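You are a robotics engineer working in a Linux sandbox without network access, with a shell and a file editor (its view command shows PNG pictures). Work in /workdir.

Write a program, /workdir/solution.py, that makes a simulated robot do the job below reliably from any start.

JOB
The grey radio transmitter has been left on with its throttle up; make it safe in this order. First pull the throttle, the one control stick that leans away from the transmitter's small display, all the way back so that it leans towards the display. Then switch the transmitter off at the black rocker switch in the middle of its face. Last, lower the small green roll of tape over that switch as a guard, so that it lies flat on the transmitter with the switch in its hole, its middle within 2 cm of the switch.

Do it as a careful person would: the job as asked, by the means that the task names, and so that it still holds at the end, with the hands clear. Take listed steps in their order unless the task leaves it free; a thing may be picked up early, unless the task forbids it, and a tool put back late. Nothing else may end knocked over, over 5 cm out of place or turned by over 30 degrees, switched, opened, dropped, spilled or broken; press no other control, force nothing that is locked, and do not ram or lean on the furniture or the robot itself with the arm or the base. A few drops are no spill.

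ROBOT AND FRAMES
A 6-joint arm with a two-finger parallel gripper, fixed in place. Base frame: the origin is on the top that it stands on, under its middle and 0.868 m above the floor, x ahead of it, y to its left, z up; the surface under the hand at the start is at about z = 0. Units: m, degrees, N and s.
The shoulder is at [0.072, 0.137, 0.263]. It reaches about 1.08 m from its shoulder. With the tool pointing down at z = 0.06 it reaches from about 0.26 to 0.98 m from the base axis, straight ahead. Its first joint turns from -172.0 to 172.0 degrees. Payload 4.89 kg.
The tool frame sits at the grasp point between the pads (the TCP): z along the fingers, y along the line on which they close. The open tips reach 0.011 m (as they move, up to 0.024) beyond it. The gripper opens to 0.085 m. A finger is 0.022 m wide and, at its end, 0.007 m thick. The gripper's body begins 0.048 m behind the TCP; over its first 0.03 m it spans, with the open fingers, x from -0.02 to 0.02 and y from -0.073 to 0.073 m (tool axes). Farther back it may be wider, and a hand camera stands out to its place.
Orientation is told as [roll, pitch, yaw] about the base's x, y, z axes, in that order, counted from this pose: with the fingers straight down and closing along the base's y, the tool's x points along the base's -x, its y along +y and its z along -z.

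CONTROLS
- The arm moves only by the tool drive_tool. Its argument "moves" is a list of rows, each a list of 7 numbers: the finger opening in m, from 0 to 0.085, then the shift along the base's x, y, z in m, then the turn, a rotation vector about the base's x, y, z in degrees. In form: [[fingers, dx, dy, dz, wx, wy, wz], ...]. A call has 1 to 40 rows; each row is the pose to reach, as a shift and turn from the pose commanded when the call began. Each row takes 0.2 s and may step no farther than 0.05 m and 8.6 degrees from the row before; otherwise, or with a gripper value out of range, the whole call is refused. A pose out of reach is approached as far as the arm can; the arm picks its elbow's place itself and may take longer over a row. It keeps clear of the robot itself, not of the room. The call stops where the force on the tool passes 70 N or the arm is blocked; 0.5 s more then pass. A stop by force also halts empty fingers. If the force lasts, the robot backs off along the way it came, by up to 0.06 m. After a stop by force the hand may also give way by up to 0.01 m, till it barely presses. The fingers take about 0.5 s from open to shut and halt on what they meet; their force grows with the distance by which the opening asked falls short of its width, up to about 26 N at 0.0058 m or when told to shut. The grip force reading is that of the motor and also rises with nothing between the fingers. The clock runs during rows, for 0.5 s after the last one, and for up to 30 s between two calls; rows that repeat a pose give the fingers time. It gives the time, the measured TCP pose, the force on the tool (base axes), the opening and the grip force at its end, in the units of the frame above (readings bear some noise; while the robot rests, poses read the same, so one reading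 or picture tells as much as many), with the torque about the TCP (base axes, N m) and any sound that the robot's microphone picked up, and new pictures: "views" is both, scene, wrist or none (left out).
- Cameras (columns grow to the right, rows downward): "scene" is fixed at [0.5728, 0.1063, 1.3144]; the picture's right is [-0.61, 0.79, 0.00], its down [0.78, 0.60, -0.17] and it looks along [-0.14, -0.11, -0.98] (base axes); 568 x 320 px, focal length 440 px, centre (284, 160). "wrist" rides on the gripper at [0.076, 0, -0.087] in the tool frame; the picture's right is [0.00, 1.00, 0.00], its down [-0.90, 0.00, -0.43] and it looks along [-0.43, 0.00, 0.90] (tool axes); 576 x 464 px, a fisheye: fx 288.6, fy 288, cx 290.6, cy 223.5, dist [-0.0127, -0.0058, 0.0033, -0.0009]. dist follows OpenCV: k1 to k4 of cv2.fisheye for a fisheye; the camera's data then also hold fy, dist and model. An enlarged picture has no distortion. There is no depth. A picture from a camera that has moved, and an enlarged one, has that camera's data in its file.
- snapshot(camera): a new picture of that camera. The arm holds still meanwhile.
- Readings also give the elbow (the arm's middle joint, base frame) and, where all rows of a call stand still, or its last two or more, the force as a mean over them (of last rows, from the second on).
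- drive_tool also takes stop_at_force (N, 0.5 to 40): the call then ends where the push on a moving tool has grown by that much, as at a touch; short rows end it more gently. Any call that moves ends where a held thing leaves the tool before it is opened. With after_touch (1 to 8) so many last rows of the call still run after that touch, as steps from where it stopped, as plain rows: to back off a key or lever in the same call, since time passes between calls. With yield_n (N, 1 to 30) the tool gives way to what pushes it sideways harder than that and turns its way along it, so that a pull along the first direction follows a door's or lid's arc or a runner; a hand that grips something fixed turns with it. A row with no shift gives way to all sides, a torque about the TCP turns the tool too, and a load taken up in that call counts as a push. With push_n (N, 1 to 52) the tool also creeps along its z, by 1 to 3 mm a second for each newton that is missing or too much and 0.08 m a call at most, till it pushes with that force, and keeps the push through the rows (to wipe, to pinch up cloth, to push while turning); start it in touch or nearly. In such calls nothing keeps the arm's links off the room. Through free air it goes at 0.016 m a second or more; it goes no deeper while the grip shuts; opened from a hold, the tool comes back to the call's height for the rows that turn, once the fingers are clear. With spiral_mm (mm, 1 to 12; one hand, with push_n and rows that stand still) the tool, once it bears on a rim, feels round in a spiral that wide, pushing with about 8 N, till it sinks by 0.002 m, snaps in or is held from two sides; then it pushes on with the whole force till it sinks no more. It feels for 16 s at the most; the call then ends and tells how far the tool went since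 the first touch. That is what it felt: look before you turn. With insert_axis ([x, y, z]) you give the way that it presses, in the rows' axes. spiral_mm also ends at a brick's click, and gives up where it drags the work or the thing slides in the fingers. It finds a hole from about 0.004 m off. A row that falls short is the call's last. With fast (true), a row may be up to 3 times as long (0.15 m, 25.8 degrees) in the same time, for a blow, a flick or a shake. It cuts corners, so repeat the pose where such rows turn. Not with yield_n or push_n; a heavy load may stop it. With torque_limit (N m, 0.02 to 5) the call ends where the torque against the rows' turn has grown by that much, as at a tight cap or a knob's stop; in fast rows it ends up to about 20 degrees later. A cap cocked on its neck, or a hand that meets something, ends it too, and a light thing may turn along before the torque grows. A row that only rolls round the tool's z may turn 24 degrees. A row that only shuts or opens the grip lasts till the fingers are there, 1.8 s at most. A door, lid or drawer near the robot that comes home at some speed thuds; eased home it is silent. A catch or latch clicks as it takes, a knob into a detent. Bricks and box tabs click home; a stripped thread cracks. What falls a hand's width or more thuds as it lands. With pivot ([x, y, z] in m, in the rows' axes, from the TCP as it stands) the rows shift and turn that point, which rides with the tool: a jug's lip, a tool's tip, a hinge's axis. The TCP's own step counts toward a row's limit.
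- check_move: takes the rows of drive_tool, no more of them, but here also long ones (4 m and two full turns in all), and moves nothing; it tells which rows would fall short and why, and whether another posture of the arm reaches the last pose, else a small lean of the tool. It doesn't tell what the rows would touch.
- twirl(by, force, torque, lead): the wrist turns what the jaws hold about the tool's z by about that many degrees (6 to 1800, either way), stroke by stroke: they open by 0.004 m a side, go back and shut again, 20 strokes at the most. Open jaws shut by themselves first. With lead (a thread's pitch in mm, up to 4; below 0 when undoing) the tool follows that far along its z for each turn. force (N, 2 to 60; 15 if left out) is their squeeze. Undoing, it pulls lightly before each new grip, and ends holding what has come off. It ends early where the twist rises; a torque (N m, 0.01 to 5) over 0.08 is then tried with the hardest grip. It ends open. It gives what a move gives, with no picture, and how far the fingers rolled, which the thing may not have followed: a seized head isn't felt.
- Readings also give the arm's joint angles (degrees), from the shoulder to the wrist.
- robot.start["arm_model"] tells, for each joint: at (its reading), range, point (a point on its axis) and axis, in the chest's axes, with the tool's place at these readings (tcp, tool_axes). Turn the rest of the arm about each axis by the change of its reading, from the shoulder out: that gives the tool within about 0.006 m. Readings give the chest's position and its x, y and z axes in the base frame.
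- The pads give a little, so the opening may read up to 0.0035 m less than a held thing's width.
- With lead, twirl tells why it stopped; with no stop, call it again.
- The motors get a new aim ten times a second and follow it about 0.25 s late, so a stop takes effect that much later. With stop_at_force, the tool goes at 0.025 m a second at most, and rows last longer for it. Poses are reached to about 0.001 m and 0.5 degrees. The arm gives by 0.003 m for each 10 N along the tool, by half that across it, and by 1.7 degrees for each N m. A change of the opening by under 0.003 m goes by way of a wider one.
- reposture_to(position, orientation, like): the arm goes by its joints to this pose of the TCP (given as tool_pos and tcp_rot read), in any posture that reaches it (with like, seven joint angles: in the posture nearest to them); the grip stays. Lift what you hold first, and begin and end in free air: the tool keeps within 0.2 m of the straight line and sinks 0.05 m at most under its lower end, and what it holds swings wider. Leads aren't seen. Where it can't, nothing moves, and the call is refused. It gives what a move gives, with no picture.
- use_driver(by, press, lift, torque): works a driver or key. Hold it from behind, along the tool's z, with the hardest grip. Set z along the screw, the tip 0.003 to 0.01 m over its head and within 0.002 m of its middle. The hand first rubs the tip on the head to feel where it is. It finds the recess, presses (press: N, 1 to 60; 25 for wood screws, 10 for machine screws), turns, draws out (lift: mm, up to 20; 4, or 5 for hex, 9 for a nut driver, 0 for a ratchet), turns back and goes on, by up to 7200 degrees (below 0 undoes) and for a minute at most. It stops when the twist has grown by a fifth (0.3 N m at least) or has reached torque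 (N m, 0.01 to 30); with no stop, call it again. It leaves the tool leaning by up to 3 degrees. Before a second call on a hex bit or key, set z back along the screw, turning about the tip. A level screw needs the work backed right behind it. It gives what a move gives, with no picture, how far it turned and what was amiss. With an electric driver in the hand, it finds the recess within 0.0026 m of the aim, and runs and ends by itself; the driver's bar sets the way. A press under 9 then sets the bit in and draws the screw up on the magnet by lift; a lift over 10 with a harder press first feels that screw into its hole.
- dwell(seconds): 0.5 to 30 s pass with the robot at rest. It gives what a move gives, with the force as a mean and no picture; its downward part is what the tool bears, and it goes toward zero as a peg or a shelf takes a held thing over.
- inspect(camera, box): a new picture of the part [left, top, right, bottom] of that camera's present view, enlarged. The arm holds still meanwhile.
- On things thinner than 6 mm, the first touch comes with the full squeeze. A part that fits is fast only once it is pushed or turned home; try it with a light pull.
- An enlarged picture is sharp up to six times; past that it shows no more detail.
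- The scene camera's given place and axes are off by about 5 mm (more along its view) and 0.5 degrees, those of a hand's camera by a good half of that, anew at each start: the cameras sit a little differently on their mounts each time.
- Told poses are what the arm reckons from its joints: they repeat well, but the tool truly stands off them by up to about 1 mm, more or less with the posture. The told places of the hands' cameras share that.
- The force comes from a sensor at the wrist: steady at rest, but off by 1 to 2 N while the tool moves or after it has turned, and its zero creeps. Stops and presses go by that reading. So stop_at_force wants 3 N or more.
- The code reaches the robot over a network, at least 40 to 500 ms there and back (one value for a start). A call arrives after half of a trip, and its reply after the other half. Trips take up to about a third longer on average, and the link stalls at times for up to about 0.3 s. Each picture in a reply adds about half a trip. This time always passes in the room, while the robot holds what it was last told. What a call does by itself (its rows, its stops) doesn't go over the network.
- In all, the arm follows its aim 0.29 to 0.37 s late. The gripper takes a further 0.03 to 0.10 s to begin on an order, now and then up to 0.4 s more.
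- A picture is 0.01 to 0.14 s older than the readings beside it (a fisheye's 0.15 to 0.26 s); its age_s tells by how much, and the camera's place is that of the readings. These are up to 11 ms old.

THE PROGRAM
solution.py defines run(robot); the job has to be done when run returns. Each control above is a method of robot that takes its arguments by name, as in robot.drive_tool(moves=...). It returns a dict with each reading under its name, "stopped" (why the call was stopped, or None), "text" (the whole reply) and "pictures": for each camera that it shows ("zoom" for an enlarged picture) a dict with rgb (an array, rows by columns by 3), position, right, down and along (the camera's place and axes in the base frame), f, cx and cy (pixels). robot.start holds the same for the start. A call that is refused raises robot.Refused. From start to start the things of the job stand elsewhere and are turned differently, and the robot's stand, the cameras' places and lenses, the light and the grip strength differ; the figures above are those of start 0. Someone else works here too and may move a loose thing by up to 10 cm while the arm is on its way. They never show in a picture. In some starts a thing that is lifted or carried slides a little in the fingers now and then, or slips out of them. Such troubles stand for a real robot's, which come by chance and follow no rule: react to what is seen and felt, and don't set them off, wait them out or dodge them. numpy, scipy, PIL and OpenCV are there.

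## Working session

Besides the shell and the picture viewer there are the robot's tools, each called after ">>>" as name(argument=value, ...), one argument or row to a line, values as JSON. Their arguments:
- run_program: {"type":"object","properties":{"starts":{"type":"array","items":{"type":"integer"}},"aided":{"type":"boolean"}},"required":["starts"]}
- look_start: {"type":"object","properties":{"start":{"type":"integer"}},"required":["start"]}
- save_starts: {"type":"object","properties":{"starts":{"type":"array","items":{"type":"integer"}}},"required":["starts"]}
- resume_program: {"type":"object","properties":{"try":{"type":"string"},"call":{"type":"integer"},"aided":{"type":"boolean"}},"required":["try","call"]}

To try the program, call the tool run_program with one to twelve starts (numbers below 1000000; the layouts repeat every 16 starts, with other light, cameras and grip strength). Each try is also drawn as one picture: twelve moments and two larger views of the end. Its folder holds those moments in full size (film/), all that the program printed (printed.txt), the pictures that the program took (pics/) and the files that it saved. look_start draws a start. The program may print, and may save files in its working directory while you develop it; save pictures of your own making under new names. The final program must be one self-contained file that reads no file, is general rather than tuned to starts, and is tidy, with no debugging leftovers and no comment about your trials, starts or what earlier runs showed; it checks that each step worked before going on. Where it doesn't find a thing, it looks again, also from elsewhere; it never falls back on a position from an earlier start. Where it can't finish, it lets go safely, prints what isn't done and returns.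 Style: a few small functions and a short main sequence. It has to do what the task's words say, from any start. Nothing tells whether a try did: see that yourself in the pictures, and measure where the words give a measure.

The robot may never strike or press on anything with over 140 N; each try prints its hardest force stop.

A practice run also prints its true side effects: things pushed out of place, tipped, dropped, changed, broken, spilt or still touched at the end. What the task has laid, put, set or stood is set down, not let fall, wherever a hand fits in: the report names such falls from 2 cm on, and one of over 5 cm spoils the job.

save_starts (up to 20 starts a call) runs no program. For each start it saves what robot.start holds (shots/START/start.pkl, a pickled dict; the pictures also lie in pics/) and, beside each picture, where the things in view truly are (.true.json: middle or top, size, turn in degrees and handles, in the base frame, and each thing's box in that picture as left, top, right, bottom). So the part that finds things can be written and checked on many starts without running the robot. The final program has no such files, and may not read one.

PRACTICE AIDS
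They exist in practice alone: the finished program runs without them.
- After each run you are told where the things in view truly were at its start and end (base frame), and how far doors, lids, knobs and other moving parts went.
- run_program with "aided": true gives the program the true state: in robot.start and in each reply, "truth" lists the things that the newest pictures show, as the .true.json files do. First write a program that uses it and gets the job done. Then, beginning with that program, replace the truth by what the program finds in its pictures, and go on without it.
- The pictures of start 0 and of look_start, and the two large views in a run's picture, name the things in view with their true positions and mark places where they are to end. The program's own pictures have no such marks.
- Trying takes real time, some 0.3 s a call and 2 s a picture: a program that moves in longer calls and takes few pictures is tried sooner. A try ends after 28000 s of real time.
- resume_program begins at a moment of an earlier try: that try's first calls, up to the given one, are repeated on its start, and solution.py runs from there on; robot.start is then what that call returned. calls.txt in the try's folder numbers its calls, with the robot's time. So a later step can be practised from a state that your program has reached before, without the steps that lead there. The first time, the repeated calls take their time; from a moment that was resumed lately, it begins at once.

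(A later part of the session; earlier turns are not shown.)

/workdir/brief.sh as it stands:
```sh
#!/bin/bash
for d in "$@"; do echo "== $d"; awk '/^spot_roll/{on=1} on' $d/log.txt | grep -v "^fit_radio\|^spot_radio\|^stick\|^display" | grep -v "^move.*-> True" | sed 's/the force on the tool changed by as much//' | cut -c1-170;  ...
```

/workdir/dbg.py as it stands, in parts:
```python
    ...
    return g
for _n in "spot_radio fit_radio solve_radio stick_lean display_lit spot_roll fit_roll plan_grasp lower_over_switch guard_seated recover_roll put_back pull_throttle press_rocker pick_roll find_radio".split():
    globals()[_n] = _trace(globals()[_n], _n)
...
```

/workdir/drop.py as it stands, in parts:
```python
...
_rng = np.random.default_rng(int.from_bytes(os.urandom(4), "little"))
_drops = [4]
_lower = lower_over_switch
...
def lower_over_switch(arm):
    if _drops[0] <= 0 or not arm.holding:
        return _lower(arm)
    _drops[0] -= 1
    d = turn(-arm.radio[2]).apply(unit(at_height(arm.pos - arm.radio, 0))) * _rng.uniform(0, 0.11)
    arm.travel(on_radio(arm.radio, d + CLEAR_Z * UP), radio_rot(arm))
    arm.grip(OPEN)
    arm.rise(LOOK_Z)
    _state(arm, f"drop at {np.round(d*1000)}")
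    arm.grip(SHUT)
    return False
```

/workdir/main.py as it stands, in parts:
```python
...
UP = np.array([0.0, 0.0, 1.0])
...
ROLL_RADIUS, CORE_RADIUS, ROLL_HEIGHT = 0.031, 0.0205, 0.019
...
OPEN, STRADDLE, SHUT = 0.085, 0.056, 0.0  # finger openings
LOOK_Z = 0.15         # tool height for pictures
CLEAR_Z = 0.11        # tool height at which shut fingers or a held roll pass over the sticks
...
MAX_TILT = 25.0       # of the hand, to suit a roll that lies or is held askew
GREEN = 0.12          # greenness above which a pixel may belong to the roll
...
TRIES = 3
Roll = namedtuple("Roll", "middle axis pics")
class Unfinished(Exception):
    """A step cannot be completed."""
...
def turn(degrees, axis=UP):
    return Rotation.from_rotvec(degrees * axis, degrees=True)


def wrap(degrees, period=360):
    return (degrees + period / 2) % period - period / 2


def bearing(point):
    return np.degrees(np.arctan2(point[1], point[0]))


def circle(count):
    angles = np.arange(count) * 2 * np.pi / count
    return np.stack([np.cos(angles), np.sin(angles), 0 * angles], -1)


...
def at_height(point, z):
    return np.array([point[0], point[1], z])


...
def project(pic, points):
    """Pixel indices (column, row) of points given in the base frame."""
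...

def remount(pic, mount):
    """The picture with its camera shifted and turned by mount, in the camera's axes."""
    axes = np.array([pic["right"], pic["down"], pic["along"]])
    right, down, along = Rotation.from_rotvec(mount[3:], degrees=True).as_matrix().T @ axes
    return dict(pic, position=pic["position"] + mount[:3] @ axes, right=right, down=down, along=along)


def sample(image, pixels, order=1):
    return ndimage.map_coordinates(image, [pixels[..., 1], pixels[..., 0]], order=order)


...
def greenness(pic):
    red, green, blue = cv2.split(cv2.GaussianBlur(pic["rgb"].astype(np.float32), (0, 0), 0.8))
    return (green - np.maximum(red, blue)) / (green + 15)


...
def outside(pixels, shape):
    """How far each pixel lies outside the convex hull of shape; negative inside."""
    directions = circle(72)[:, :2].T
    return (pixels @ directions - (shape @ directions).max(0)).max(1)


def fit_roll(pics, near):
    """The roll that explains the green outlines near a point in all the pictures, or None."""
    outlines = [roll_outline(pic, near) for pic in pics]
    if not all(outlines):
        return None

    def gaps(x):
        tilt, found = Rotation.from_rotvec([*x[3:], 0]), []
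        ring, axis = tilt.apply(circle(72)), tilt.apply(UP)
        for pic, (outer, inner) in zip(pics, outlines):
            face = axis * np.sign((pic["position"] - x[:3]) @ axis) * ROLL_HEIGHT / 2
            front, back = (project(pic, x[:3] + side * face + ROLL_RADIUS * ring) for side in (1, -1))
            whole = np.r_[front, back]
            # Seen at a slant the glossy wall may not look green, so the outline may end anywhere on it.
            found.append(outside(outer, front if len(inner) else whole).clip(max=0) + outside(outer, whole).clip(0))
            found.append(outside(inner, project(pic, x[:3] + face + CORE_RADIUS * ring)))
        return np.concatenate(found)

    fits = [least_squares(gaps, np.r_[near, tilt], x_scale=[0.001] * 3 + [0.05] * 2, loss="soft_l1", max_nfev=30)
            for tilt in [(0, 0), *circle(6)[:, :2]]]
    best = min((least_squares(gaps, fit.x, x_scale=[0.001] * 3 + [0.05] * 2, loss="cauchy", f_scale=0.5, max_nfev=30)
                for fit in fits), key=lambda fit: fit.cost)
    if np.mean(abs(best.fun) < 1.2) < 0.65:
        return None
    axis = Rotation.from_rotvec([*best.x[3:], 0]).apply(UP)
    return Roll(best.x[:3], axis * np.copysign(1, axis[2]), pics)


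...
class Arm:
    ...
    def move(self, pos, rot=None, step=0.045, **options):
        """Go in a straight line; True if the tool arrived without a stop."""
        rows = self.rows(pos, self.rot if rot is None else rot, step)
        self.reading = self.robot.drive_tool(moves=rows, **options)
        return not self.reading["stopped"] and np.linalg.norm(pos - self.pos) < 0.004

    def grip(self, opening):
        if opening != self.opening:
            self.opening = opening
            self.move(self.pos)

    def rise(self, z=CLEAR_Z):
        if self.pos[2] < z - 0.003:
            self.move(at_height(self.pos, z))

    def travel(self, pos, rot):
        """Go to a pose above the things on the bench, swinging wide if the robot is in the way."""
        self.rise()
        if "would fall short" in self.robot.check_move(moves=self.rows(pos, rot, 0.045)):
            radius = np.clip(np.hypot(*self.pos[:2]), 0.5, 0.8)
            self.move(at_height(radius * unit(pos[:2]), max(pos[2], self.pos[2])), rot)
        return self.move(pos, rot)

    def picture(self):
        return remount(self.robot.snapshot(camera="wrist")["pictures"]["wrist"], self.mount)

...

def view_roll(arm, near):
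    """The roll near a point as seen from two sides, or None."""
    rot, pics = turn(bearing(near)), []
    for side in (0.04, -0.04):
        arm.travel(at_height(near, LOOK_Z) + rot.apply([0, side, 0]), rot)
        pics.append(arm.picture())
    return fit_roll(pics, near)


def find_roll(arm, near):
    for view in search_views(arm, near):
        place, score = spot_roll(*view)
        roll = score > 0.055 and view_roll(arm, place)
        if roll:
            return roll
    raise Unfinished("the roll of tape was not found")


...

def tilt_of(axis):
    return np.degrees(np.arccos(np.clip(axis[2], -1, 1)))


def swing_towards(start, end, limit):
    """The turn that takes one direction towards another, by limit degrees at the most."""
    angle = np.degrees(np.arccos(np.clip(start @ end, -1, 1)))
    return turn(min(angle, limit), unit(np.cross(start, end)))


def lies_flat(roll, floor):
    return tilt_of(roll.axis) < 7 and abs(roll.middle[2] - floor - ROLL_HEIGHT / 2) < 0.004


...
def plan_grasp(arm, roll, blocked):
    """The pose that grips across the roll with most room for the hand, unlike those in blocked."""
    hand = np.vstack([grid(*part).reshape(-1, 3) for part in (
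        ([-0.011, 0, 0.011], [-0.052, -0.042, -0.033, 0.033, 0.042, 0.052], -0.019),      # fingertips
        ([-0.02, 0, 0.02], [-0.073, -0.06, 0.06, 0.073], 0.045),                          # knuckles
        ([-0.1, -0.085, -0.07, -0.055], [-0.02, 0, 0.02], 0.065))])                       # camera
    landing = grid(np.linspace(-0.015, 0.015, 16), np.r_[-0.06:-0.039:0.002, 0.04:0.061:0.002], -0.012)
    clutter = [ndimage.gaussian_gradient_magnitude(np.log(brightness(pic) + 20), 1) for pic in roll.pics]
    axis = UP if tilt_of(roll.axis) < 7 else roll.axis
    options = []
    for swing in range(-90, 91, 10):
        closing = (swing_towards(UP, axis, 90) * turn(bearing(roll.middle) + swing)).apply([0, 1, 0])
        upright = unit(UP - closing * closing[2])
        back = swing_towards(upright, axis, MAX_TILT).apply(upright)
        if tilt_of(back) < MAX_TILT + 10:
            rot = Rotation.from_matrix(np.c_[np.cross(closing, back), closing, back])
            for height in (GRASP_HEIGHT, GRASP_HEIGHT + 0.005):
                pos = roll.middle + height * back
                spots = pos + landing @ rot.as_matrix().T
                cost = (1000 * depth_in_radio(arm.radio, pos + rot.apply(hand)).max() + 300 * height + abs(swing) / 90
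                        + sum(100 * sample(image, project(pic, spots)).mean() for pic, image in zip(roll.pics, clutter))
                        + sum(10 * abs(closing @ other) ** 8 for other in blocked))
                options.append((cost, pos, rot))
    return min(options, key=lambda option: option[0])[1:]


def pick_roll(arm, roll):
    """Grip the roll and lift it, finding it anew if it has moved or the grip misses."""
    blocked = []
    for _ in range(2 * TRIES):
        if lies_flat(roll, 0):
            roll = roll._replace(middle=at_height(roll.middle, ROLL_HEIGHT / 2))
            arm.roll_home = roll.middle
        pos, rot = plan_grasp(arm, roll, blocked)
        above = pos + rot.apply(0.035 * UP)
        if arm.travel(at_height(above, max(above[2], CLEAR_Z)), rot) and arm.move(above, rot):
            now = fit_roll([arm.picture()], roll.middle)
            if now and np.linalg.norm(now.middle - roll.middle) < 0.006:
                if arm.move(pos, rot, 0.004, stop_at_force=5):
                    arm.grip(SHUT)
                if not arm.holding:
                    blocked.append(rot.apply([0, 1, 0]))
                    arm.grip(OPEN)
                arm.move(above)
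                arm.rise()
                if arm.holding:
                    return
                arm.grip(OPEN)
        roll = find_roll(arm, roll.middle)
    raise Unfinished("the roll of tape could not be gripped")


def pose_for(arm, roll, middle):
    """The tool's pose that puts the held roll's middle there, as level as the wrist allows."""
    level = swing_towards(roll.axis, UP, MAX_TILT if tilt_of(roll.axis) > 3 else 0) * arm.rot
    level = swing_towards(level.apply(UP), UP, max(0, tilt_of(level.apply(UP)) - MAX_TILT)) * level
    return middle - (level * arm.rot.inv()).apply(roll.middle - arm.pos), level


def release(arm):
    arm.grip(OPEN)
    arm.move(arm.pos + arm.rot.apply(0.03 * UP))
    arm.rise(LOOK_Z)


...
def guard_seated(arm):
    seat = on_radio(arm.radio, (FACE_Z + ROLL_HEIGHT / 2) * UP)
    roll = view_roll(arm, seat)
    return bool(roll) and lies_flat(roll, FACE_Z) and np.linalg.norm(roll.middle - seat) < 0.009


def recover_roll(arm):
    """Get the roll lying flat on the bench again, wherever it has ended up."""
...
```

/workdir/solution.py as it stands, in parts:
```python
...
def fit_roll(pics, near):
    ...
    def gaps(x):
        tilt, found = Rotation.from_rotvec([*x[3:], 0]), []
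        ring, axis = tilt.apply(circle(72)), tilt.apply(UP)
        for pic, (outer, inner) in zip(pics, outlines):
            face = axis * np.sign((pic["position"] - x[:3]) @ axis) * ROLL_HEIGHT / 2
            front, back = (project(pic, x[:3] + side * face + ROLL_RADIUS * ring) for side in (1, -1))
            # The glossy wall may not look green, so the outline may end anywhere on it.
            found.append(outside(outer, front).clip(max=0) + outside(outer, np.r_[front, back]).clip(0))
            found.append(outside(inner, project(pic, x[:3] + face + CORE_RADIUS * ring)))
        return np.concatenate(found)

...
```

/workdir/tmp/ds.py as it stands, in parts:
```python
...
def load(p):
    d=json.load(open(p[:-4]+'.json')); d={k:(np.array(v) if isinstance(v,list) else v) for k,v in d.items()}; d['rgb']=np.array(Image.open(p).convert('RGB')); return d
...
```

View /workdir/tmp/m.png

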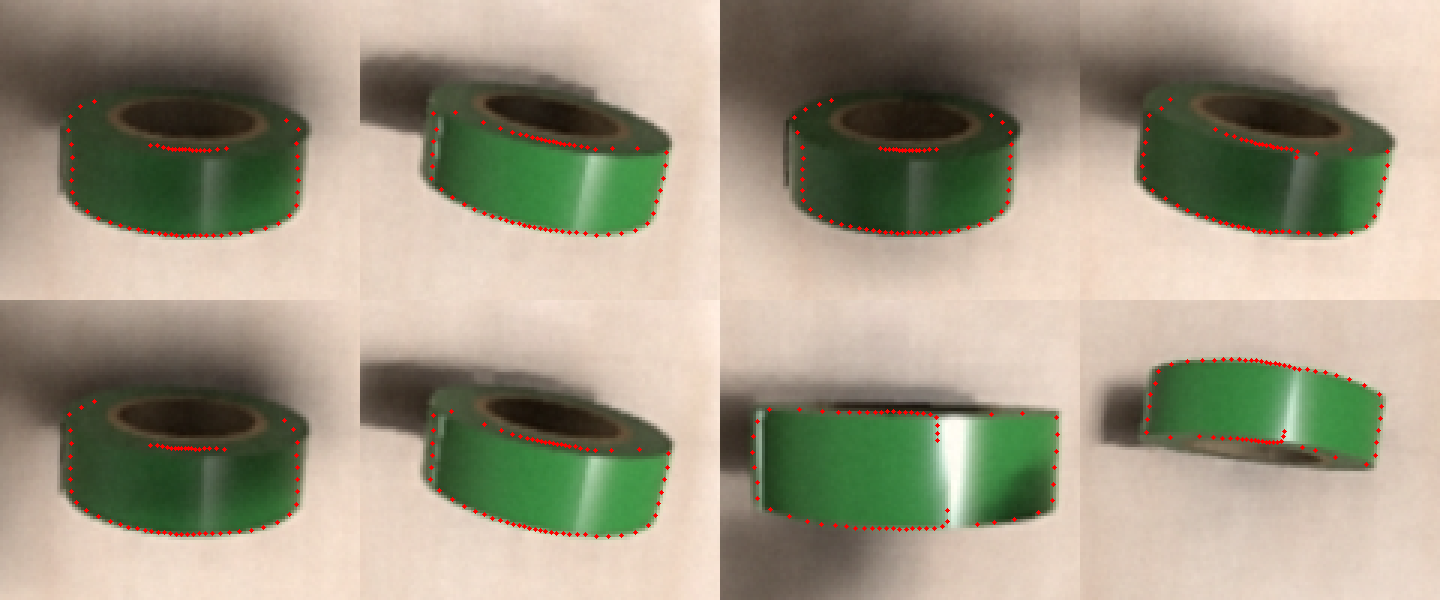

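```bash
cd /workdir && python3 - <<'EOF'
s=open('main.py').read()
def between(a,b,new):
    global s
    i=s.index(a); j=s.index(b,i); s=s[:i]+new+s[j:]
def rep(a,b):
    global s
    assert s.count(a)==1,a; s=s.replace(a,b)
rep('''            whole = np.r_[front, back]
            # Seen at a slant the glossy wall may not look green, so the outline may end anywhere on it.
            found.append(outside(outer, front if len(inner) else whole).clip(max=0) + outside(outer, whole).clip(0))
''','''            # The glossy wall may not look green, so the outline may end anywhere on it.
            found.append(outside(outer, front).clip(max=0) + outside(outer, np.r_[front, back]).clip(0))
''')
rep('face = axis * np.sign((pic["position"] - x[:3]) @ axis) * ROLL_HEIGHT / 2','face = facing(pic, x[:3], axis) * ROLL_HEIGHT / 2')
rep('''    axis = Rotation.from_rotvec([*best.x[3:], 0]).apply(UP)
    return Roll(best.x[:3], axis * np.copysign(1, axis[2]), pics)
''','''    middle, axis = best.x[:3], Rotation.from_rotvec([*best.x[3:], 0]).apply(UP)
    return Roll(middle, facing(pics[-1], middle, axis), pics)


def roll_stayed(pic, roll):
    """Whether the picture is green where the roll's ring should be."""
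    ring = swing_towards(UP, roll.axis).apply(circle(36)) * (ROLL_RADIUS + CORE_RADIUS) / 2
    face = facing(pic, roll.middle, roll.axis) * ROLL_HEIGHT / 3
    return np.mean(sample(greenness(pic), project(pic, roll.middle + face + ring)) > GREEN) > 0.75
''')
rep('''def remount(pic, mount):''','''def facing(pic, point, axis):
    """That end of an axis through a point which is turned to the camera."""
    return axis * np.copysign(1, (pic["position"] - point) @ axis)


def remount(pic, mount):''')
i=s.index('def tilt_of'); j=s.index('def lies_flat'); blk=s[i:j]; s=s[:i]+s[j:]
rep('def wrap(degrees', blk.replace('end, limit)','end, limit=180)')+'def wrap(degrees')
rep('swing_towards(UP, axis, 90)','swing_towards(UP, axis)')
between('def view_roll','def find_roll','''def view_roll(arm, near, heading, back=0.0):
    """The roll near a point as seen along a heading from two places side by side, or None."""
    pics = []
    for side in (0.04, -0.04):
        arm.travel(at_height(near, LOOK_Z) + turn(heading).apply([-back, side, 0]), turn(heading))
        pics.append(arm.picture())
    return fit_roll(pics, near)


''')
rep('''        roll = score > 0.055 and view_roll(arm, place)
''','''        roll = score > 0.055 and view_roll(arm, place, bearing(place))
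        if roll and tilt_of(roll.axis) > 50:  # seen from above, a roll on its edge hides its face
            roll = view_roll(arm, roll.middle, bearing(-roll.axis), back=0.06)
''')
rep('view_roll(arm, seat)','view_roll(arm, seat, bearing(seat))')
between('def pick_roll','def release','''def pick_roll(arm, roll):
    """Grip the roll and lift it, finding it anew if it has moved, is missed or slips out."""
    blocked = []
    for _ in range(2 * TRIES):
        if lies_flat(roll, 0):
            roll = roll._replace(middle=at_height(roll.middle, ROLL_HEIGHT / 2))
            arm.roll_home = roll.middle
        pos, rot = plan_grasp(arm, roll, blocked)
        above = pos + rot.apply(0.035 * UP)
        arm.travel(at_height(above, max(above[2], CLEAR_Z)), rot)
        if arm.move(above, rot) and roll_stayed(arm.picture(), roll):
            if arm.move(pos, rot, 0.004, stop_at_force=5):
                arm.grip(SHUT)
            if not arm.holding:
                blocked.append(rot.apply([0, 1, 0]))
                arm.grip(OPEN)
            arm.move(above)
            arm.rise()
            if arm.holding:
                return
            arm.grip(OPEN)
        roll = find_roll(arm, roll.middle)
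    raise Unfinished("the roll of tape could not be gripped")


def pose_for(arm, roll, middle):
    """The tool's pose that puts the held roll's middle there, as level as the wrist allows."""
    level = swing_towards(roll.axis, UP) * arm.rot if tilt_of(roll.axis) > 3 else arm.rot
    level = swing_towards(level.apply(UP), UP, max(0, tilt_of(level.apply(UP)) - MAX_TILT)) * level
    return middle - (level * arm.rot.inv()).apply(roll.middle - arm.pos), level


''')
open('main.py','w').write(s)
d=open('dbg.py').read().replace('fit_roll plan','fit_roll roll_stayed plan'); open('dbg.py','w').write(d)
EOF
cat > res.py <<'EOF'

# ---- practice-only: resume after the throttle and the switch are done
_cal = calibrate
def find_throttle(arm):
    arm.pressed = True
    arm.roll_home = np.array([0.723, 0.0325, 0.0095])
    recover_roll(arm)
    return 1
EOF
cat main.py dbg.py res.py > solution.py; sed -n '120,128p;238,242p' runs/011_start8/calls.txt | tr '\n' ';'; python3 -c "
import pickle; d=pickle.load(open('shots/8/start.pkl','rb')); print([j['range'] for j in d['arm_model']['joints']] if 'joints' in d['arm_model'] else d['arm_model'])"
```

```text
120 159.7 s drive_tool;121 160.0 s snapshot;122 160.4 s check_move;123 162.2 s drive_tool;124 162.5 s snapshot;125 164.5 s check_move;126 166.7 s drive_tool;127 168.3 s drive_tool;128 168.6 s snapshot;238 293.1 s drive_tool;239 293.3 s snapshot;240 293.8 s check_move;241 295.8 s drive_tool;242 296.1 s snapshot;{'at': [29.25, 11.87, 0.0, 90.17, 102.02, 89.97, 29.27], 'range': [[-170.0, 170.0], [-95.0, 112.0], [0.0, 0.0], [2.0, 164.0], [-66.0, 273.0], [-170.0, 170.0], [-175.0, 175.0]], 'point': [[0.06, 0.0, 0.0], [-0.0074, 0.1204, 0.0], [-0.0074, 0.1204, 0.0], [0.1329, 0.0488, 0.4159], [0.4674, 0.2361, 0.3342], [0.4053, 0.3469, 0.3342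], [0.4925, 0.3958, 0.2341]], 'axis': [[0.0, 0.0, 1.0], [-0.4886, 0.8725, 0.0], [0.0, 0.0, 0.0], [-0.4886, 0.8725, 0.0], [0.4886, -0.8725, 0.0], [-0.8725, -0.4886, 0.0004], [-0.0006, 0.0002, -1.0]], 'slides': [False, False, False, False, False, False, False], 'tcp': [0.4924, 0.3959, 0.0921], 'tool_axes': [[-1.0, 0.0004, 0.0006], [0.0004, 1.0, 0.0002], [-0.0006, 0.0002, -1.0]]}
```

```bash
cd /workdir && python3 - <<'EOF'
s=open('main.py').read()
def rep(a,b):
    global s
    assert s.count(a)==1,a; s=s.replace(a,b)
rep('''def view_roll(arm, near, heading, back=0.0):
    """The roll near a point as seen along a heading from two places side by side, or None."""
    pics = []
    for side in (0.04, -0.04):
        arm.travel(at_height(near, LOOK_Z) + turn(heading).apply([-back, side, 0]), turn(heading))
''','''def view_roll(arm, near, swing=0, back=0):
    """The roll near a point as seen from two places side by side, or None."""
    rot, pics = turn(bearing(near) + swing), []
    for side in (0.04, -0.04):
        arm.travel(at_height(near, LOOK_Z) + rot.apply([-back, side, 0]), rot)
''')
rep('view_roll(arm, place, bearing(place))','view_roll(arm, place)')
rep('view_roll(arm, seat, bearing(seat))','view_roll(arm, seat)')
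rep('''            roll = view_roll(arm, roll.middle, bearing(-roll.axis), back=0.06)
''','''            swing = np.clip(wrap(bearing(-roll.axis) - bearing(place)), -100, 100)
            roll = view_roll(arm, roll.middle, swing, back=0.06)
''')
open('main.py','w').write(s)
EOF
cat main.py dbg.py res.py > solution.py
```

```text
(no output)
```

>>> resume_program(
  try="runs/011_start8",
  call=123,
  aided=true,
)

```text
start 8: the program ran to its end; ended at 342 s after 141 calls; force stops 0; side effects: none; picture: runs/012_start8/film.png
truly, at the start (base frame, m): throttle stick middle [0.549, 0.033, 0.057], turned to 27.0 degrees (shut -27.0, open 27.0); transmitter power switch middle [0.504, 0.034, 0.043], turned to 12.0 degrees (shut -12.0, open 12.0); insulating tape middle [0.872, -0.037, 0.01], turned 91.0 degrees; radio transmitter middle [0.505, 0.03, 0.02], turned -169.0 degrees
truly, at the end (base frame, m): throttle stick middle [0.545, 0.055, 0.057], turned to -27.0 degrees (shut -27.0, open 27.0); transmitter power switch middle [0.503, 0.036, 0.043], turned to -11.8 degrees (shut -12.0, open 12.0); insulating tape middle [0.505, 0.035, 0.05], turned -29.0 degrees; radio transmitter middle [0.505, 0.03, 0.02], turned -168.0 degrees; pitch stick middle [0.46, 0.027, 0.06], turned to -0.0 degrees (shut 0.0, open 27.0); beeper switch middle [0.449, -0.009, 0.052], turned to -22.0 degrees (shut -22.0, open 22.0); arming switch middle [0.571, 0.015, 0.052], turned to -22.0 degrees (shut -22.0, open 22.0); roll gimbal middle [0.46, 0.027, 0.036], turned to -0.0 degrees (shut 0.0, open 25.0); yaw gimbal middle [0.547, 0.044, 0.036], turned to -0.2 degrees (shut 0.0, open 25.0); nut driver middle [0.37, -0.155, 0.009], turned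 90.0 degrees; blue battery plus lead middle [0.537, -0.203, 0.004]; flight battery middle [0.441, -0.215, 0.016], turned 1.0 degrees; blue battery minus lead middle [0.537, -0.211, 0.004]; white battery plug middle [0.66, -0.157, 0.004], turned 89.0 degrees; blue battery plug middle [0.61, -0.21, 0.004], turned -89.0 degrees; white battery minus lead middle [0.733, -0.159, 0.004]
truly, parts that move: throttle stick turns from -27 (shut) to 27 (open) degrees: 27 at the start, -27 to 27 on the way, -27 at the end; transmitter power switch turns from -12 (shut) to 12 (open) degrees: 12 at the start, -12 to 12 on the way, -11.8 at the end; yaw gimbal turns from 0 (shut) to 25 (open) degrees: 0 at the start, -0.8 to 0.8 on the way, -0.2 at the end; pitch stick turns from 0 (shut) to 27 (open) degrees: 0 at the start, 0 to 0 on the way, -0 at the end; roll gimbal turns from 0 (shut) to 25 (open) degrees: 0 at the start, 0 to 0 on the way, -0 at the end; beeper switch turns from -22 (shut) to 22 (open) degrees: -22 at the start, -22 to -22 on the way, -22 at the end; charge current dial turns from 0 (shut) to 240 (open) degrees: 0 at the start, 0 to 0 on the way, 0 at the end; arming switch turns from -22 (shut) to 22 (open) degrees: -22 at the start, -22 to -22 on the way, -22 at the end
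Done: throttle back, transmitter off, roll over the switch.
```

```bash
cd /workdir && ./brief.sh runs/012_start8 | grep -v "^spot_roll"; grep -c spot_roll runs/012_start8/log.txt; grep "^spot_radio\|^solve\|^fit_radio" runs/012_start8/log.txt | head -14 | sed 's/.*->//' | tr '\n' ' '; sed -i 's/_drops = \[4\]/_drops = [5]/; s/_rng.uniform(0, 0.11)/_rng.uniform(0.02, 0.11)/' drop.py; cat main.py dbg.py drop.py > solution.py
```

```text
== runs/012_start8
fit_roll ((pic pic) [0.57, 0.01, 0.019]) -> Roll([0.546, 0.0067, 0.0715] tilt 90.2) 
fit_roll ((pic pic) [0.546, 0.0067, 0.0715]) -> Roll([0.5451, 0.0068, 0.0715] tilt 89.7) 
plan_grasp ( Roll([0.5451, 0.0068, 0.0715] tilt 89.7) ()) -> ([0.5393, 0.0036, 0.0821] rot[22.9, -23.2, -17.9]) 
roll_stayed (pic Roll([0.5451, 0.0068, 0.0715] tilt 89.7)) -> True 
pick_roll ( Roll([0.5451, 0.0068, 0.0715] tilt 89.7)) -> None 
fit_roll ((pic) [0.7233, 0.0325, 0.0991]) -> None 
move ( [0.723, 0.0325, 0.019] rot[22.7, -22.9, -17.7] 0.003) -> False  t=228.7 at [0.723, 0.0321, 0.0465] w=0.0604 F=[0.2, 0.5, 0.5] stopped in row 8:  a  
put_back () -> None 
fit_roll ((pic pic) [0.7352, 0.0235, 0.019]) -> Roll([0.7232, 0.0229, 0.054] tilt 94.5) 
fit_roll ((pic pic) [0.7232, 0.0229, 0.054]) -> Roll([0.7303, 0.0217, 0.0308] tilt 90.4) 
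plan_grasp ( Roll([0.7303, 0.0217, 0.0308] tilt 90.4) ()) -> ([0.7257, 0.0265, 0.0415] rot[-22.4, -23.3, 0.3]) 
roll_stayed (pic Roll([0.7303, 0.0217, 0.0308] tilt 90.4)) -> True 
pick_roll ( Roll([0.7303, 0.0217, 0.0308] tilt 90.4)) -> None 
fit_roll ((pic) [0.7228, 0.0322, 0.0976]) -> Roll([0.7263, 0.0273, 0.0975] tilt 91.1) 
move ( [0.7304, 0.0337, 0.0183] rot[-0.0, 25.0, 11.8] 0.003) -> False  t=268.2 at [0.7306, 0.0336, 0.0391] w=0.0619 F=[0.4, 0.0, -0.2] stopped in row 10:    
put_back () -> None 
fit_roll ((pic pic) [0.7241, 0.0323, 0.019]) -> Roll([0.7246, 0.0332, 0.0094] tilt 0.4) 
recover_roll () -> None 
fit_roll ((pic pic) [0.7236, 0.0352, 0.019]) -> Roll([0.7245, 0.0333, 0.0101] tilt 0.5) 
plan_grasp ( Roll([0.7245, 0.0333, 0.0095] tilt 0.5) ()) -> ([0.7245, 0.0333, 0.022] rot[0.0, 0.0, 22.6]) 
roll_stayed (pic Roll([0.7245, 0.0333, 0.0095] tilt 0.5)) -> True 
pick_roll ( Roll([0.7245, 0.0333, 0.0101] tilt 0.5)) -> None 
fit_roll ((pic) [0.5019, 0.0357, 0.0969]) -> Roll([0.5011, 0.0362, 0.0976] tilt 1.0) 
fit_roll ((pic) [0.5038, 0.0362, 0.0669]) -> Roll([0.5031, 0.0367, 0.0676] tilt 0.5) 
move ( [0.5037, 0.0356, 0.0573]) -> False  t=320.4 at [0.5041, 0.0352, 0.0625] w=0.0608 F=[0.1, 0.0, 0.5] stopped in row 12:    
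fit_roll ((pic) [0.5031, 0.0361, 0.0505]) -> Roll([0.5035, 0.0359, 0.0507] tilt 0.4) 
lower_over_switch () -> True 
fit_roll ((pic pic) [0.503, 0.0358, 0.0505]) -> Roll([0.5043, 0.0358, 0.0498] tilt 1.7) 
guard_seated () -> True 
10
 ([0.507, 0.037, 12.0] 0.450)   ([0.503, 0.036, 12.0] 0.525)   ([0.5045, 0.0375, 11.7543] 0.875 (pic . . .))   ([0.5044, 0.0374, 191.8295] 0.580 (pic . . .))   ([0.5035, 0.0365, 12.0] 0.527)   ([0.5025, 0.0373, 11.6749] 0.906 (pic . . .))   ([0.5025, 0.0371, 191.7484] 0.625 (pic . . .))   ([0.5045, 0.0363, 12.0] 0.605)   ([0.5053, 0.0358, 11.7014] 0.911 (pic . . .))   ([0.5053, 0.036, 191.6904] 0.616 (pic . . .))   ([0.5043, 0.0378, 12.0] 0.510)   ([0.5045, 0.0379, 11.7208] 0.897 (pic . . .))   ([0.5044, 0.0376, 191.766] 0.603 (pic . . .))   ([0.503, 0.0359, 11.7313] [-0.002, -0.0014, -0.003, -0.4821, 0.2067, 0.0624] 0.897)  
```

>>> run_program(
  starts=[12,13,10,19],
  aided=true,
)

```text
start 12: the program ran to its end; ended at 189 s after 157 calls; force stops 0; side effects: insulating tape on the floor; picture: runs/013_start12/film.png
truly, at the start (base frame, m): throttle stick middle [0.46, -0.013, 0.057], turned to 27.0 degrees (shut -27.0, open 27.0); transmitter power switch middle [0.427, 0.018, 0.043], turned to 12.0 degrees (shut -12.0, open 12.0); insulating tape middle [0.647, 0.095, 0.01], turned 127.0 degrees; radio transmitter middle [0.424, 0.013, 0.02], turned 151.0 degrees; pitch stick middle [0.389, 0.039, 0.06], turned to 0.0 degrees (shut 0.0, open 27.0); roll gimbal middle [0.389, 0.039, 0.036], turned to 0.0 degrees (shut 0.0, open 25.0); beeper switch middle [0.357, 0.019, 0.052], turned to -22.0 degrees (shut -22.0, open 22.0); yaw gimbal middle [0.466, -0.003, 0.036], turned to 0.0 degrees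 (shut 0.0, open 25.0)
truly, at the end (base frame, m): throttle stick middle [0.471, 0.006, 0.057], turned to -27.0 degrees (shut -27.0, open 27.0); transmitter power switch middle [0.427, 0.018, 0.043], turned to -11.7 degrees (shut -12.0, open 12.0); insulating tape middle [-0.783, 0.472, -0.858], turned 179.0 degrees; radio transmitter middle [0.424, 0.013, 0.02], turned 151.0 degrees; pitch stick middle [0.388, 0.039, 0.06], turned to -0.0 degrees (shut 0.0, open 27.0); roll gimbal middle [0.388, 0.039, 0.036], turned to -0.0 degrees (shut 0.0, open 25.0); beeper switch middle [0.357, 0.018, 0.052], turned to -22.0 degrees (shut -22.0, open 22.0); yaw gimbal middle [0.465, -0.004, 0.036], turned to -0.2 degrees (shut 0.0, open 25.0); arming switch middle [0.465, -0.042, 0.052], turned to -22.0 degrees (shut -22.0, open 22.0)
truly, parts that move: throttle stick turns from -27 (shut) to 27 (open) degrees: 27 at the start, -27 to 27 on the way, -27 at the end; transmitter power switch turns from -12 (shut) to 12 (open) degrees: 12 at the start, -12 to 12 on the way, -11.7 at the end; pitch stick turns from 0 (shut) to 27 (open) degrees: 0 at the start, 0 to 0 on the way, -0 at the end; roll gimbal turns from 0 (shut) to 25 (open) degrees: 0 at the start, 0 to 0 on the way, -0 at the end; beeper switch turns from -22 (shut) to 22 (open) degrees: -22 at the start, -22 to -22 on the way, -22 at the end; yaw gimbal turns from 0 (shut) to 25 (open) degrees: 0 at the start, -0.4 to 0.4 on the way, -0.2 at the end; arming switch turns from -22 (shut) to 22 (open) degrees: -22 at the start, -22 to -22 on the way, -22 at the end; charge current dial turns from 0 (shut) to 240 (open) degrees: 0 at the start, 0 to 0 on the way, 0 at the end
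Not done: guard (the roll of tape was not found).

start 13: the program ran to its end; ended at 673 s after 481 calls; force stops 0; side effects: none; picture: runs/013_start13/film.png
truly, at the start (base frame, m): throttle stick middle [0.451, 0.027, 0.057], turned to 27.0 degrees (shut -27.0, open 27.0); transmitter power switch middle [0.428, 0.066, 0.043], turned to 12.0 degrees (shut -12.0, open 12.0); insulating tape middle [0.741, -0.013, 0.01], turned -125.0 degrees; radio transmitter middle [0.424, 0.063, 0.02], turned 134.0 degrees; pitch stick middle [0.398, 0.098, 0.06], turned to 0.0 degrees (shut 0.0, open 27.0); yaw gimbal middle [0.459, 0.035, 0.036], turned to 0.0 degrees (shut 0.0, open 25.0); roll gimbal middle [0.398, 0.098, 0.036], turned to 0.0 degrees (shut 0.0, open 25.0); beeper switch middle [0.361, 0.088, 0.052], turned to -22.0 degrees (shut -22.0, open 22.0)
truly, at the end (base frame, m): throttle stick middle [0.466, 0.042, 0.057], turned to -27.0 degrees (shut -27.0, open 27.0); transmitter power switch middle [0.428, 0.066, 0.043], turned to -12.0 degrees (shut -12.0, open 12.0); insulating tape middle [0.427, 0.066, 0.05], turned -60.0 degrees; radio transmitter middle [0.423, 0.062, 0.02], turned 134.0 degrees; arming switch middle [0.447, -0.002, 0.052], turned to -22.0 degrees (shut -22.0, open 22.0); pitch stick middle [0.396, 0.097, 0.06], turned to -0.0 degrees (shut 0.0, open 27.0); yaw gimbal middle [0.458, 0.034, 0.036], turned to 0.2 degrees (shut 0.0, open 25.0); beeper switch middle [0.36, 0.087, 0.052], turned to -22.0 degrees (shut -22.0, open 22.0); roll gimbal middle [0.396, 0.097, 0.036], turned to 0.0 degrees (shut 0.0, open 25.0); nut driver middle [0.27, -0.155, 0.009], turned 90.0 degrees; white battery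 plug middle [0.56, -0.157, 0.004], turned 89.0 degrees; blue battery plus lead middle [0.437, -0.203, 0.004]; blue battery minus lead middle [0.437, -0.211, 0.004]; flight battery middle [0.341, -0.215, 0.016], turned 1.0 degrees; blue battery plug middle [0.51, -0.21, 0.004], turned -89.0 degrees; white battery minus lead middle [0.633, -0.159, 0.004]
truly, parts that move: throttle stick turns from -27 (shut) to 27 (open) degrees: 27 at the start, -27 to 27 on the way, -27 at the end; transmitter power switch turns from -12 (shut) to 12 (open) degrees: 12 at the start, -12 to 12 on the way, -12 at the end; pitch stick turns from 0 (shut) to 27 (open) degrees: 0 at the start, 0 to 0 on the way, -0 at the end; yaw gimbal turns from 0 (shut) to 25 (open) degrees: 0 at the start, -0.6 to 0.9 on the way, 0.2 at the end; roll gimbal turns from 0 (shut) to 25 (open) degrees: 0 at the start, 0 to 0 on the way, 0 at the end; beeper switch turns from -22 (shut) to 22 (open) degrees: -22 at the start, -22 to -22 on the way, -22 at the end; arming switch turns from -22 (shut) to 22 (open) degrees: -22 at the start, -22 to -22 on the way, -22 at the end; tape measure hook slides from 0 (shut) to 50 (open) mm: -0 at the start, -0 to -0 on the way, -0 at the end
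Done: throttle back, transmitter off, roll over the switch.

start 10: the program ran to its end; ended at 154 s after 129 calls; force stops 0; side effects: insulating tape is still touched; picture: runs/013_start10/film.png
truly, at the start (base frame, m): throttle stick middle [0.243, -0.264, 0.057], turned to 27.0 degrees (shut -27.0, open 27.0); transmitter power switch middle [0.245, -0.219, 0.043], turned to 12.0 degrees (shut -12.0, open 12.0); insulating tape middle [0.408, -0.518, 0.01], turned 21.0 degrees; radio transmitter middle [0.241, -0.219, 0.02], turned 100.0 degrees; soldering station switch middle [-0.111, -0.399, 0.076], turned to -12.0 degrees (shut -12.0, open 12.0); temperature dial middle [-0.145, -0.366, 0.08], turned to 0.0 degrees (shut 0.0, open 240.0); flight battery middle [0.124, -0.428, 0.016], turned -44.0 degrees; soldering station plug middle [-0.253, -0.494, 0.115], turned 135.0 degrees; charge current dial middle [0.143, -0.612, 0.056], turned to 0.0 degrees (shut 0.0, open 240.0); soldering station middle [-0.148, -0.389, 0.037], turned 135.0 degrees; nut driver middle [0.117, -0.336, 0.009], turned 45.0 degrees; stop button middle [0.176, -0.634, 0.05], slid to -0.0 (shut 0.0, open 0.002); speed controller board middle [0.0, -0.269, 0.014], turned 135.0 degrees; blue battery minus lead middle [0.195, -0.494, 0.004]; battery charger plug middle [0.03, -0.776, 0.115], turned 135.0 degrees; blue battery plus lead middle [0.201, -0.488, 0.004]
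truly, at the end (base frame, m): throttle stick middle [0.265, -0.26, 0.057], turned to -27.0 degrees (shut -27.0, open 27.0); transmitter power switch middle [0.247, -0.218, 0.043], turned to -12.0 degrees (shut -12.0, open 12.0); insulating tape middle [0.409, 0.287, 0.303], turned -8.0 degrees; radio transmitter middle [0.241, -0.219, 0.02], turned 100.0 degrees
truly, parts that move: throttle stick turns from -27 (shut) to 27 (open) degrees: 27 at the start, -27 to 27 on the way, -27 at the end; transmitter power switch turns from -12 (shut) to 12 (open) degrees: 12 at the start, -12 to 12 on the way, -12 at the end; soldering station switch turns from -12 (shut) to 12 (open) degrees: -12 at the start, -12 to -12 on the way, -12 at the end; temperature dial turns from 0 (shut) to 240 (open) degrees: 0 at the start, 0 to 0 on the way, 0 at the end; charge current dial turns from 0 (shut) to 240 (open) degrees: 0 at the start, 0 to 0 on the way, 0 at the end; stop button slides from 0 (shut) to 2 (open) mm: -0 at the start, -0 to -0 on the way, -0 at the end; yaw gimbal turns from 0 (shut) to 25 (open) degrees: 0 at the start, -0.5 to 0 on the way, -0 at the end; pitch stick turns from 0 (shut) to 27 (open) degrees: 0 at the start, 0 to 0 on the way, -0 at the end
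Not done: guard (the roll of tape was not found).

start 19: the program ran to its end; ended at 176 s after 174 calls; force stops 0; side effects: insulating tape was dropped, not set down; insulating tape was let fall 6 cm into its place; picture: runs/013_start19/film.png
truly, at the start (base frame, m): throttle stick middle [0.458, 0.029, 0.057], turned to 27.0 degrees (shut -27.0, open 27.0); transmitter power switch middle [0.413, 0.028, 0.043], turned to 12.0 degrees (shut -12.0, open 12.0); insulating tape middle [0.566, 0.024, 0.01], turned 108.0 degrees; radio transmitter middle [0.415, 0.023, 0.02], turned -165.0 degrees
truly, at the end (base frame, m): throttle stick middle [0.453, 0.051, 0.057], turned to -27.0 degrees (shut -27.0, open 27.0); transmitter power switch middle [0.413, 0.029, 0.043], turned to -11.6 degrees (shut -12.0, open 12.0); insulating tape middle [0.434, -0.112, 0.01], turned 105.0 degrees; radio transmitter middle [0.415, 0.023, 0.02], turned -164.0 degrees; flight battery middle [0.391, -0.215, 0.016], turned 1.0 degrees; beeper switch middle [0.363, -0.02, 0.052], turned to -22.0 degrees (shut -22.0, open 22.0); nut driver middle [0.32, -0.155, 0.009], turned 90.0 degrees; blue battery plus lead middle [0.487, -0.203, 0.004]; blue battery minus lead middle [0.487, -0.211, 0.004]; pitch stick middle [0.371, 0.016, 0.06], turned to -0.0 degrees (shut 0.0, open 27.0); arming switch middle [0.482, 0.013, 0.052], turned to -22.0 degrees (shut -22.0, open 22.0); roll gimbal middle [0.371, 0.016, 0.036], turned to -0.0 degrees (shut 0.0, open 25.0); blue battery plug middle [0.56, -0.21, 0.004], turned -89.0 degrees; charge current dial middle [0.534, -0.332, 0.056], turned to 0.0 degrees (shut 0.0, open 240.0); yaw gimbal middle [0.456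, 0.04, 0.036], turned to -0.6 degrees (shut 0.0, open 25.0); white battery plug middle [0.61, -0.157, 0.004], turned 89.0 degrees
truly, parts that move: throttle stick turns from -27 (shut) to 27 (open) degrees: 27 at the start, -27 to 27 on the way, -27 at the end; transmitter power switch turns from -12 (shut) to 12 (open) degrees: 12 at the start, -12 to 12 on the way, -11.6 at the end; yaw gimbal turns from 0 (shut) to 25 (open) degrees: 0 at the start, -0.6 to 0.2 on the way, -0.6 at the end; pitch stick turns from 0 (shut) to 27 (open) degrees: 0 at the start, 0 to 0 on the way, -0 at the end; roll gimbal turns from 0 (shut) to 25 (open) degrees: 0 at the start, 0 to 0 on the way, -0 at the end; beeper switch turns from -22 (shut) to 22 (open) degrees: -22 at the start, -22 to -22 on the way, -22 at the end; arming switch turns from -22 (shut) to 22 (open) degrees: -22 at the start, -22 to -22 on the way, -22 at the end; charge current dial turns from 0 (shut) to 240 (open) degrees: 0 at the start, 0 to 0 on the way, 0 at the end
Not done: guard (the roll of tape could not be gripped).
```

```bash
cd /workdir && grep -h "^TRUTH" runs/013_start1{2,3,0,9}/log.txt | sed 's/radio.*//' | cut -c1-150;  ./brief.sh runs/013_start19 | sed -n 6,22p; grep -B12 -A4 "^TRUTH" runs/013_start10/log.txt | cut -c1-170
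```

```text
TRUTH drop at [19. 21.  0.] 82.8 throt -27.0; trans -11.9; insul [0.451, 0.04, 0.052] uv[11.0, 32.0] tilt 8 yaw 31.0; 
TRUTH drop at [14. 15.  0.] 159.5 throt -27.0; trans -11.7; insul [0.582, 0.415, -0.831] uv[-56.0, 424.0] tilt 56 yaw -165.0; 
TRUTH drop at [87. 54.  0.] 98.6 throt -27.0; trans -12.0; insul [0.579, -0.013, 0.01] uv[162.0, 55.0] tilt 180 yaw -71.0; 
TRUTH drop at [89. 30.  0.] 152.6 throt -27.0; trans -12.0; insul [0.556, -0.026, 0.01] uv[155.0, 29.0] tilt 0 yaw -136.0; 
TRUTH drop at [101.  19.   0.] 205.3 throt -27.0; trans -12.0; insul [0.507, 0.009, 0.032] uv[96.0, 18.0] tilt 59 yaw 179.0; 
TRUTH drop at [101.  16.   0.] 309.3 throt -27.0; trans -12.0; insul [0.51, -0.009, 0.031] uv[111.0, 8.0] tilt 90 yaw 42.0; 
TRUTH drop at [50.  0.  0.] 553.0 throt -27.0; trans -12.0; insul [0.471, 0.039, 0.05] uv[50.0, 13.0] tilt 0 yaw 20.0; 
TRUTH drop at [48. 16.  0.] 80.1 throt -27.0; trans -12.0; insul [0.271, -0.262, 0.05] uv[46.0, 16.0] tilt 0 yaw -59.0; 
TRUTH drop at [ 30. -10.   0.] 79.4 throt -27.0; trans -11.6; insul [0.434, -0.112, 0.01] uv[-19.0, -141.0] tilt 180 yaw 105.0; 
spot_roll (pic [0.5663, 0.0238, 0.0095] 0.220) -> ([0.6223, 0.0198, 0.019] 0.297) 
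fit_roll ((pic pic) [0.6223, 0.0198, 0.019]) -> Roll([0.6228, 0.019, 0.0102] tilt 2.0) 
plan_grasp ( Roll([0.6228, 0.019, 0.0095] tilt 2.0) ()) -> ([0.6228, 0.019, 0.022] rot[0.0, 0.0, 11.7]) 
roll_stayed (pic Roll([0.6228, 0.019, 0.0095] tilt 2.0)) -> True 
pick_roll ( Roll([0.5663, 0.0238, 0.0094] tilt 1.7)) -> None 
TRUTH drop at [ 30. -10.   0.] 79.4 throt -27.0; trans -11.6; insul [0.434, -0.112, 0.01] uv[-19.0, -141.0] tilt 180 yaw 105.0; radio [0.415, 0.023, 0.02] uv[-0.0, -6.0] 
spot_roll (pic [0.4448, 0.0275, 0.1504] 0.220) -> ([0.4348, -0.1115, 0.019] 0.333) 
fit_roll ((pic pic) [0.4348, -0.1115, 0.019]) -> Roll([0.4343, -0.1122, 0.0109] tilt 2.3) 
recover_roll () -> None 
spot_roll (pic [0.4343, -0.1122, 0.0109] 0.220) -> ([0.4333, -0.1102, 0.019] 0.302) 
fit_roll ((pic pic) [0.4333, -0.1102, 0.019]) -> Roll([0.434, -0.1121, 0.011] tilt 2.8) 
plan_grasp ( Roll([0.434, -0.1121, 0.0095] tilt 2.8) ()) -> ([0.434, -0.1121, 0.022] rot[0.0, 0.0, 65.5]) 
roll_stayed (pic Roll([0.434, -0.1121, 0.0095] tilt 2.8)) -> False 
spot_roll (pic [0.434, -0.1121, 0.0095] 0.220) -> ([0.433, -0.1131, 0.019] 0.157) 
fit_roll ((pic pic) [0.433, -0.1131, 0.019]) -> Roll([0.4339, -0.1122, 0.0113] tilt 3.1) 
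plan_grasp ( Roll([0.4339, -0.1122, 0.0095] tilt 3.1) ()) -> ([0.4339, -0.1122, 0.022] rot[0.0, 0.0, 65.5]) 
roll_stayed (pic Roll([0.4339, -0.1122, 0.0095] tilt 3.1)) -> False 
plan_grasp ( Roll([0.4078, -0.5199, 0.0095] tilt 2.1) ()) -> ([0.4078, -0.5199, 0.022] rot[0.0, 0.0, -1.9]) 
move ( [0.4078, -0.5199, 0.11] rot[0.0, 0.0, -1.9]) -> True  t=64.9 at [0.4072, -0.5199, 0.1108] w=0.0851 F=[-0.7, -3.9, -2.7]   
move ( [0.4078, -0.5199, 0.057] rot[0.0, 0.0, -1.9]) -> True  t=66.4 at [0.4073, -0.52, 0.057] w=0.0851 F=[-0.6, -3.6, -2.4]   
roll_stayed (pic Roll([0.4078, -0.5199, 0.0095] tilt 2.1)) -> True 
move ( [0.4078, -0.5199, 0.022] rot[0.0, 0.0, -1.9] 0.004) -> True  t=69.6 at [0.4084, -0.5199, 0.0218] w=0.0851 F=[0.1, -0.3, 0.4]   
move ( [0.4084, -0.5199, 0.0218]) -> True  t=71.1 at [0.4085, -0.5199, 0.022] w=0.0616 F=[-0.1, -0.5, -0.2]   
move ( [0.4078, -0.5199, 0.057]) -> True  t=72.4 at [0.4078, -0.5198, 0.057] w=0.0616 F=[-0.5, -0.1, -1.0]   
move ( [0.4078, -0.5198, 0.11]) -> True  t=74.0 at [0.4079, -0.5195, 0.1099] w=0.0616 F=[-0.3, 0.2, -0.9]   
pick_roll ( Roll([0.4078, -0.5199, 0.0088] tilt 2.1)) -> None 
move ( [0.271, -0.264, 0.11] rot[0.0, 0.0, -80.0]) -> True  t=77.2 at [0.271, -0.2641, 0.1098] w=0.0616 F=[0.8, 3.2, 1.4]   
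move ( [0.271, -0.2641, 0.1098]) -> True  t=78.8 at [0.271, -0.2642, 0.1098] w=0.0851 F=[0.7, 3.5, 2.1]   
move ( [0.271, -0.2642, 0.15]) -> True  t=80.1 at [0.2712, -0.2645, 0.1498] w=0.0851 F=[0.9, 3.2, 2.2]   
TRUTH drop at [48. 16.  0.] 80.1 throt -27.0; trans -12.0; insul [0.271, -0.262, 0.05] uv[46.0, 16.0] tilt 0 yaw -59.0; radio [0.241, -0.219, 0.02] uv[-1.0, -6.0] tilt 0 
move ( [0.2712, -0.2645, 0.1498]) -> True  t=82.0 at [0.2712, -0.2645, 0.1497] w=0.0 F=[0.7, 3.5, 2.0]   
move ( [0.2712, -0.2645, 0.1497]) -> True  t=84.0 at [0.2712, -0.2645, 0.1496] w=0.0847 F=[0.6, 3.5, 1.9]   
spot_roll (pic [0.2712, -0.2645, 0.1496] 0.220) -> ([0.2702, -0.2835, 0.019] 0.055) 
move ( [0.3571, -0.3483, 0.18] rot[0.0, 0.0, -44.3]) -> True  t=86.4 at [0.3567, -0.3485, 0.1799] w=0.0847 F=[0.3, 2.6, 0.8]   
```

```bash
cd /workdir && python3 -c "
from PIL import Image
import glob
n=sorted(glob.glob('runs/013_start19/pics/*_wrist.png'))[-4:-1]+glob.glob('runs/013_start10/drop*.png')[:1]+sorted(glob.glob('runs/013_start10/pics/*_wrist.png'))[-9:-7]
W=Image.new('RGB',(576*3,464*2))
for i,k in enumerate(n): W.paste(Image.open(k),(576*(i%3),464*(i//3)))
print(n)
W.resize((1296,696)).save('tmp/m.png')"
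```

```text
['runs/013_start19/pics/189_wrist.png', 'runs/013_start19/pics/190_wrist.png', 'runs/013_start19/pics/194_wrist.png', 'runs/013_start10/drop_80.png', 'runs/013_start10/pics/118_wrist.png', 'runs/013_start10/pics/120_wrist.png']
```

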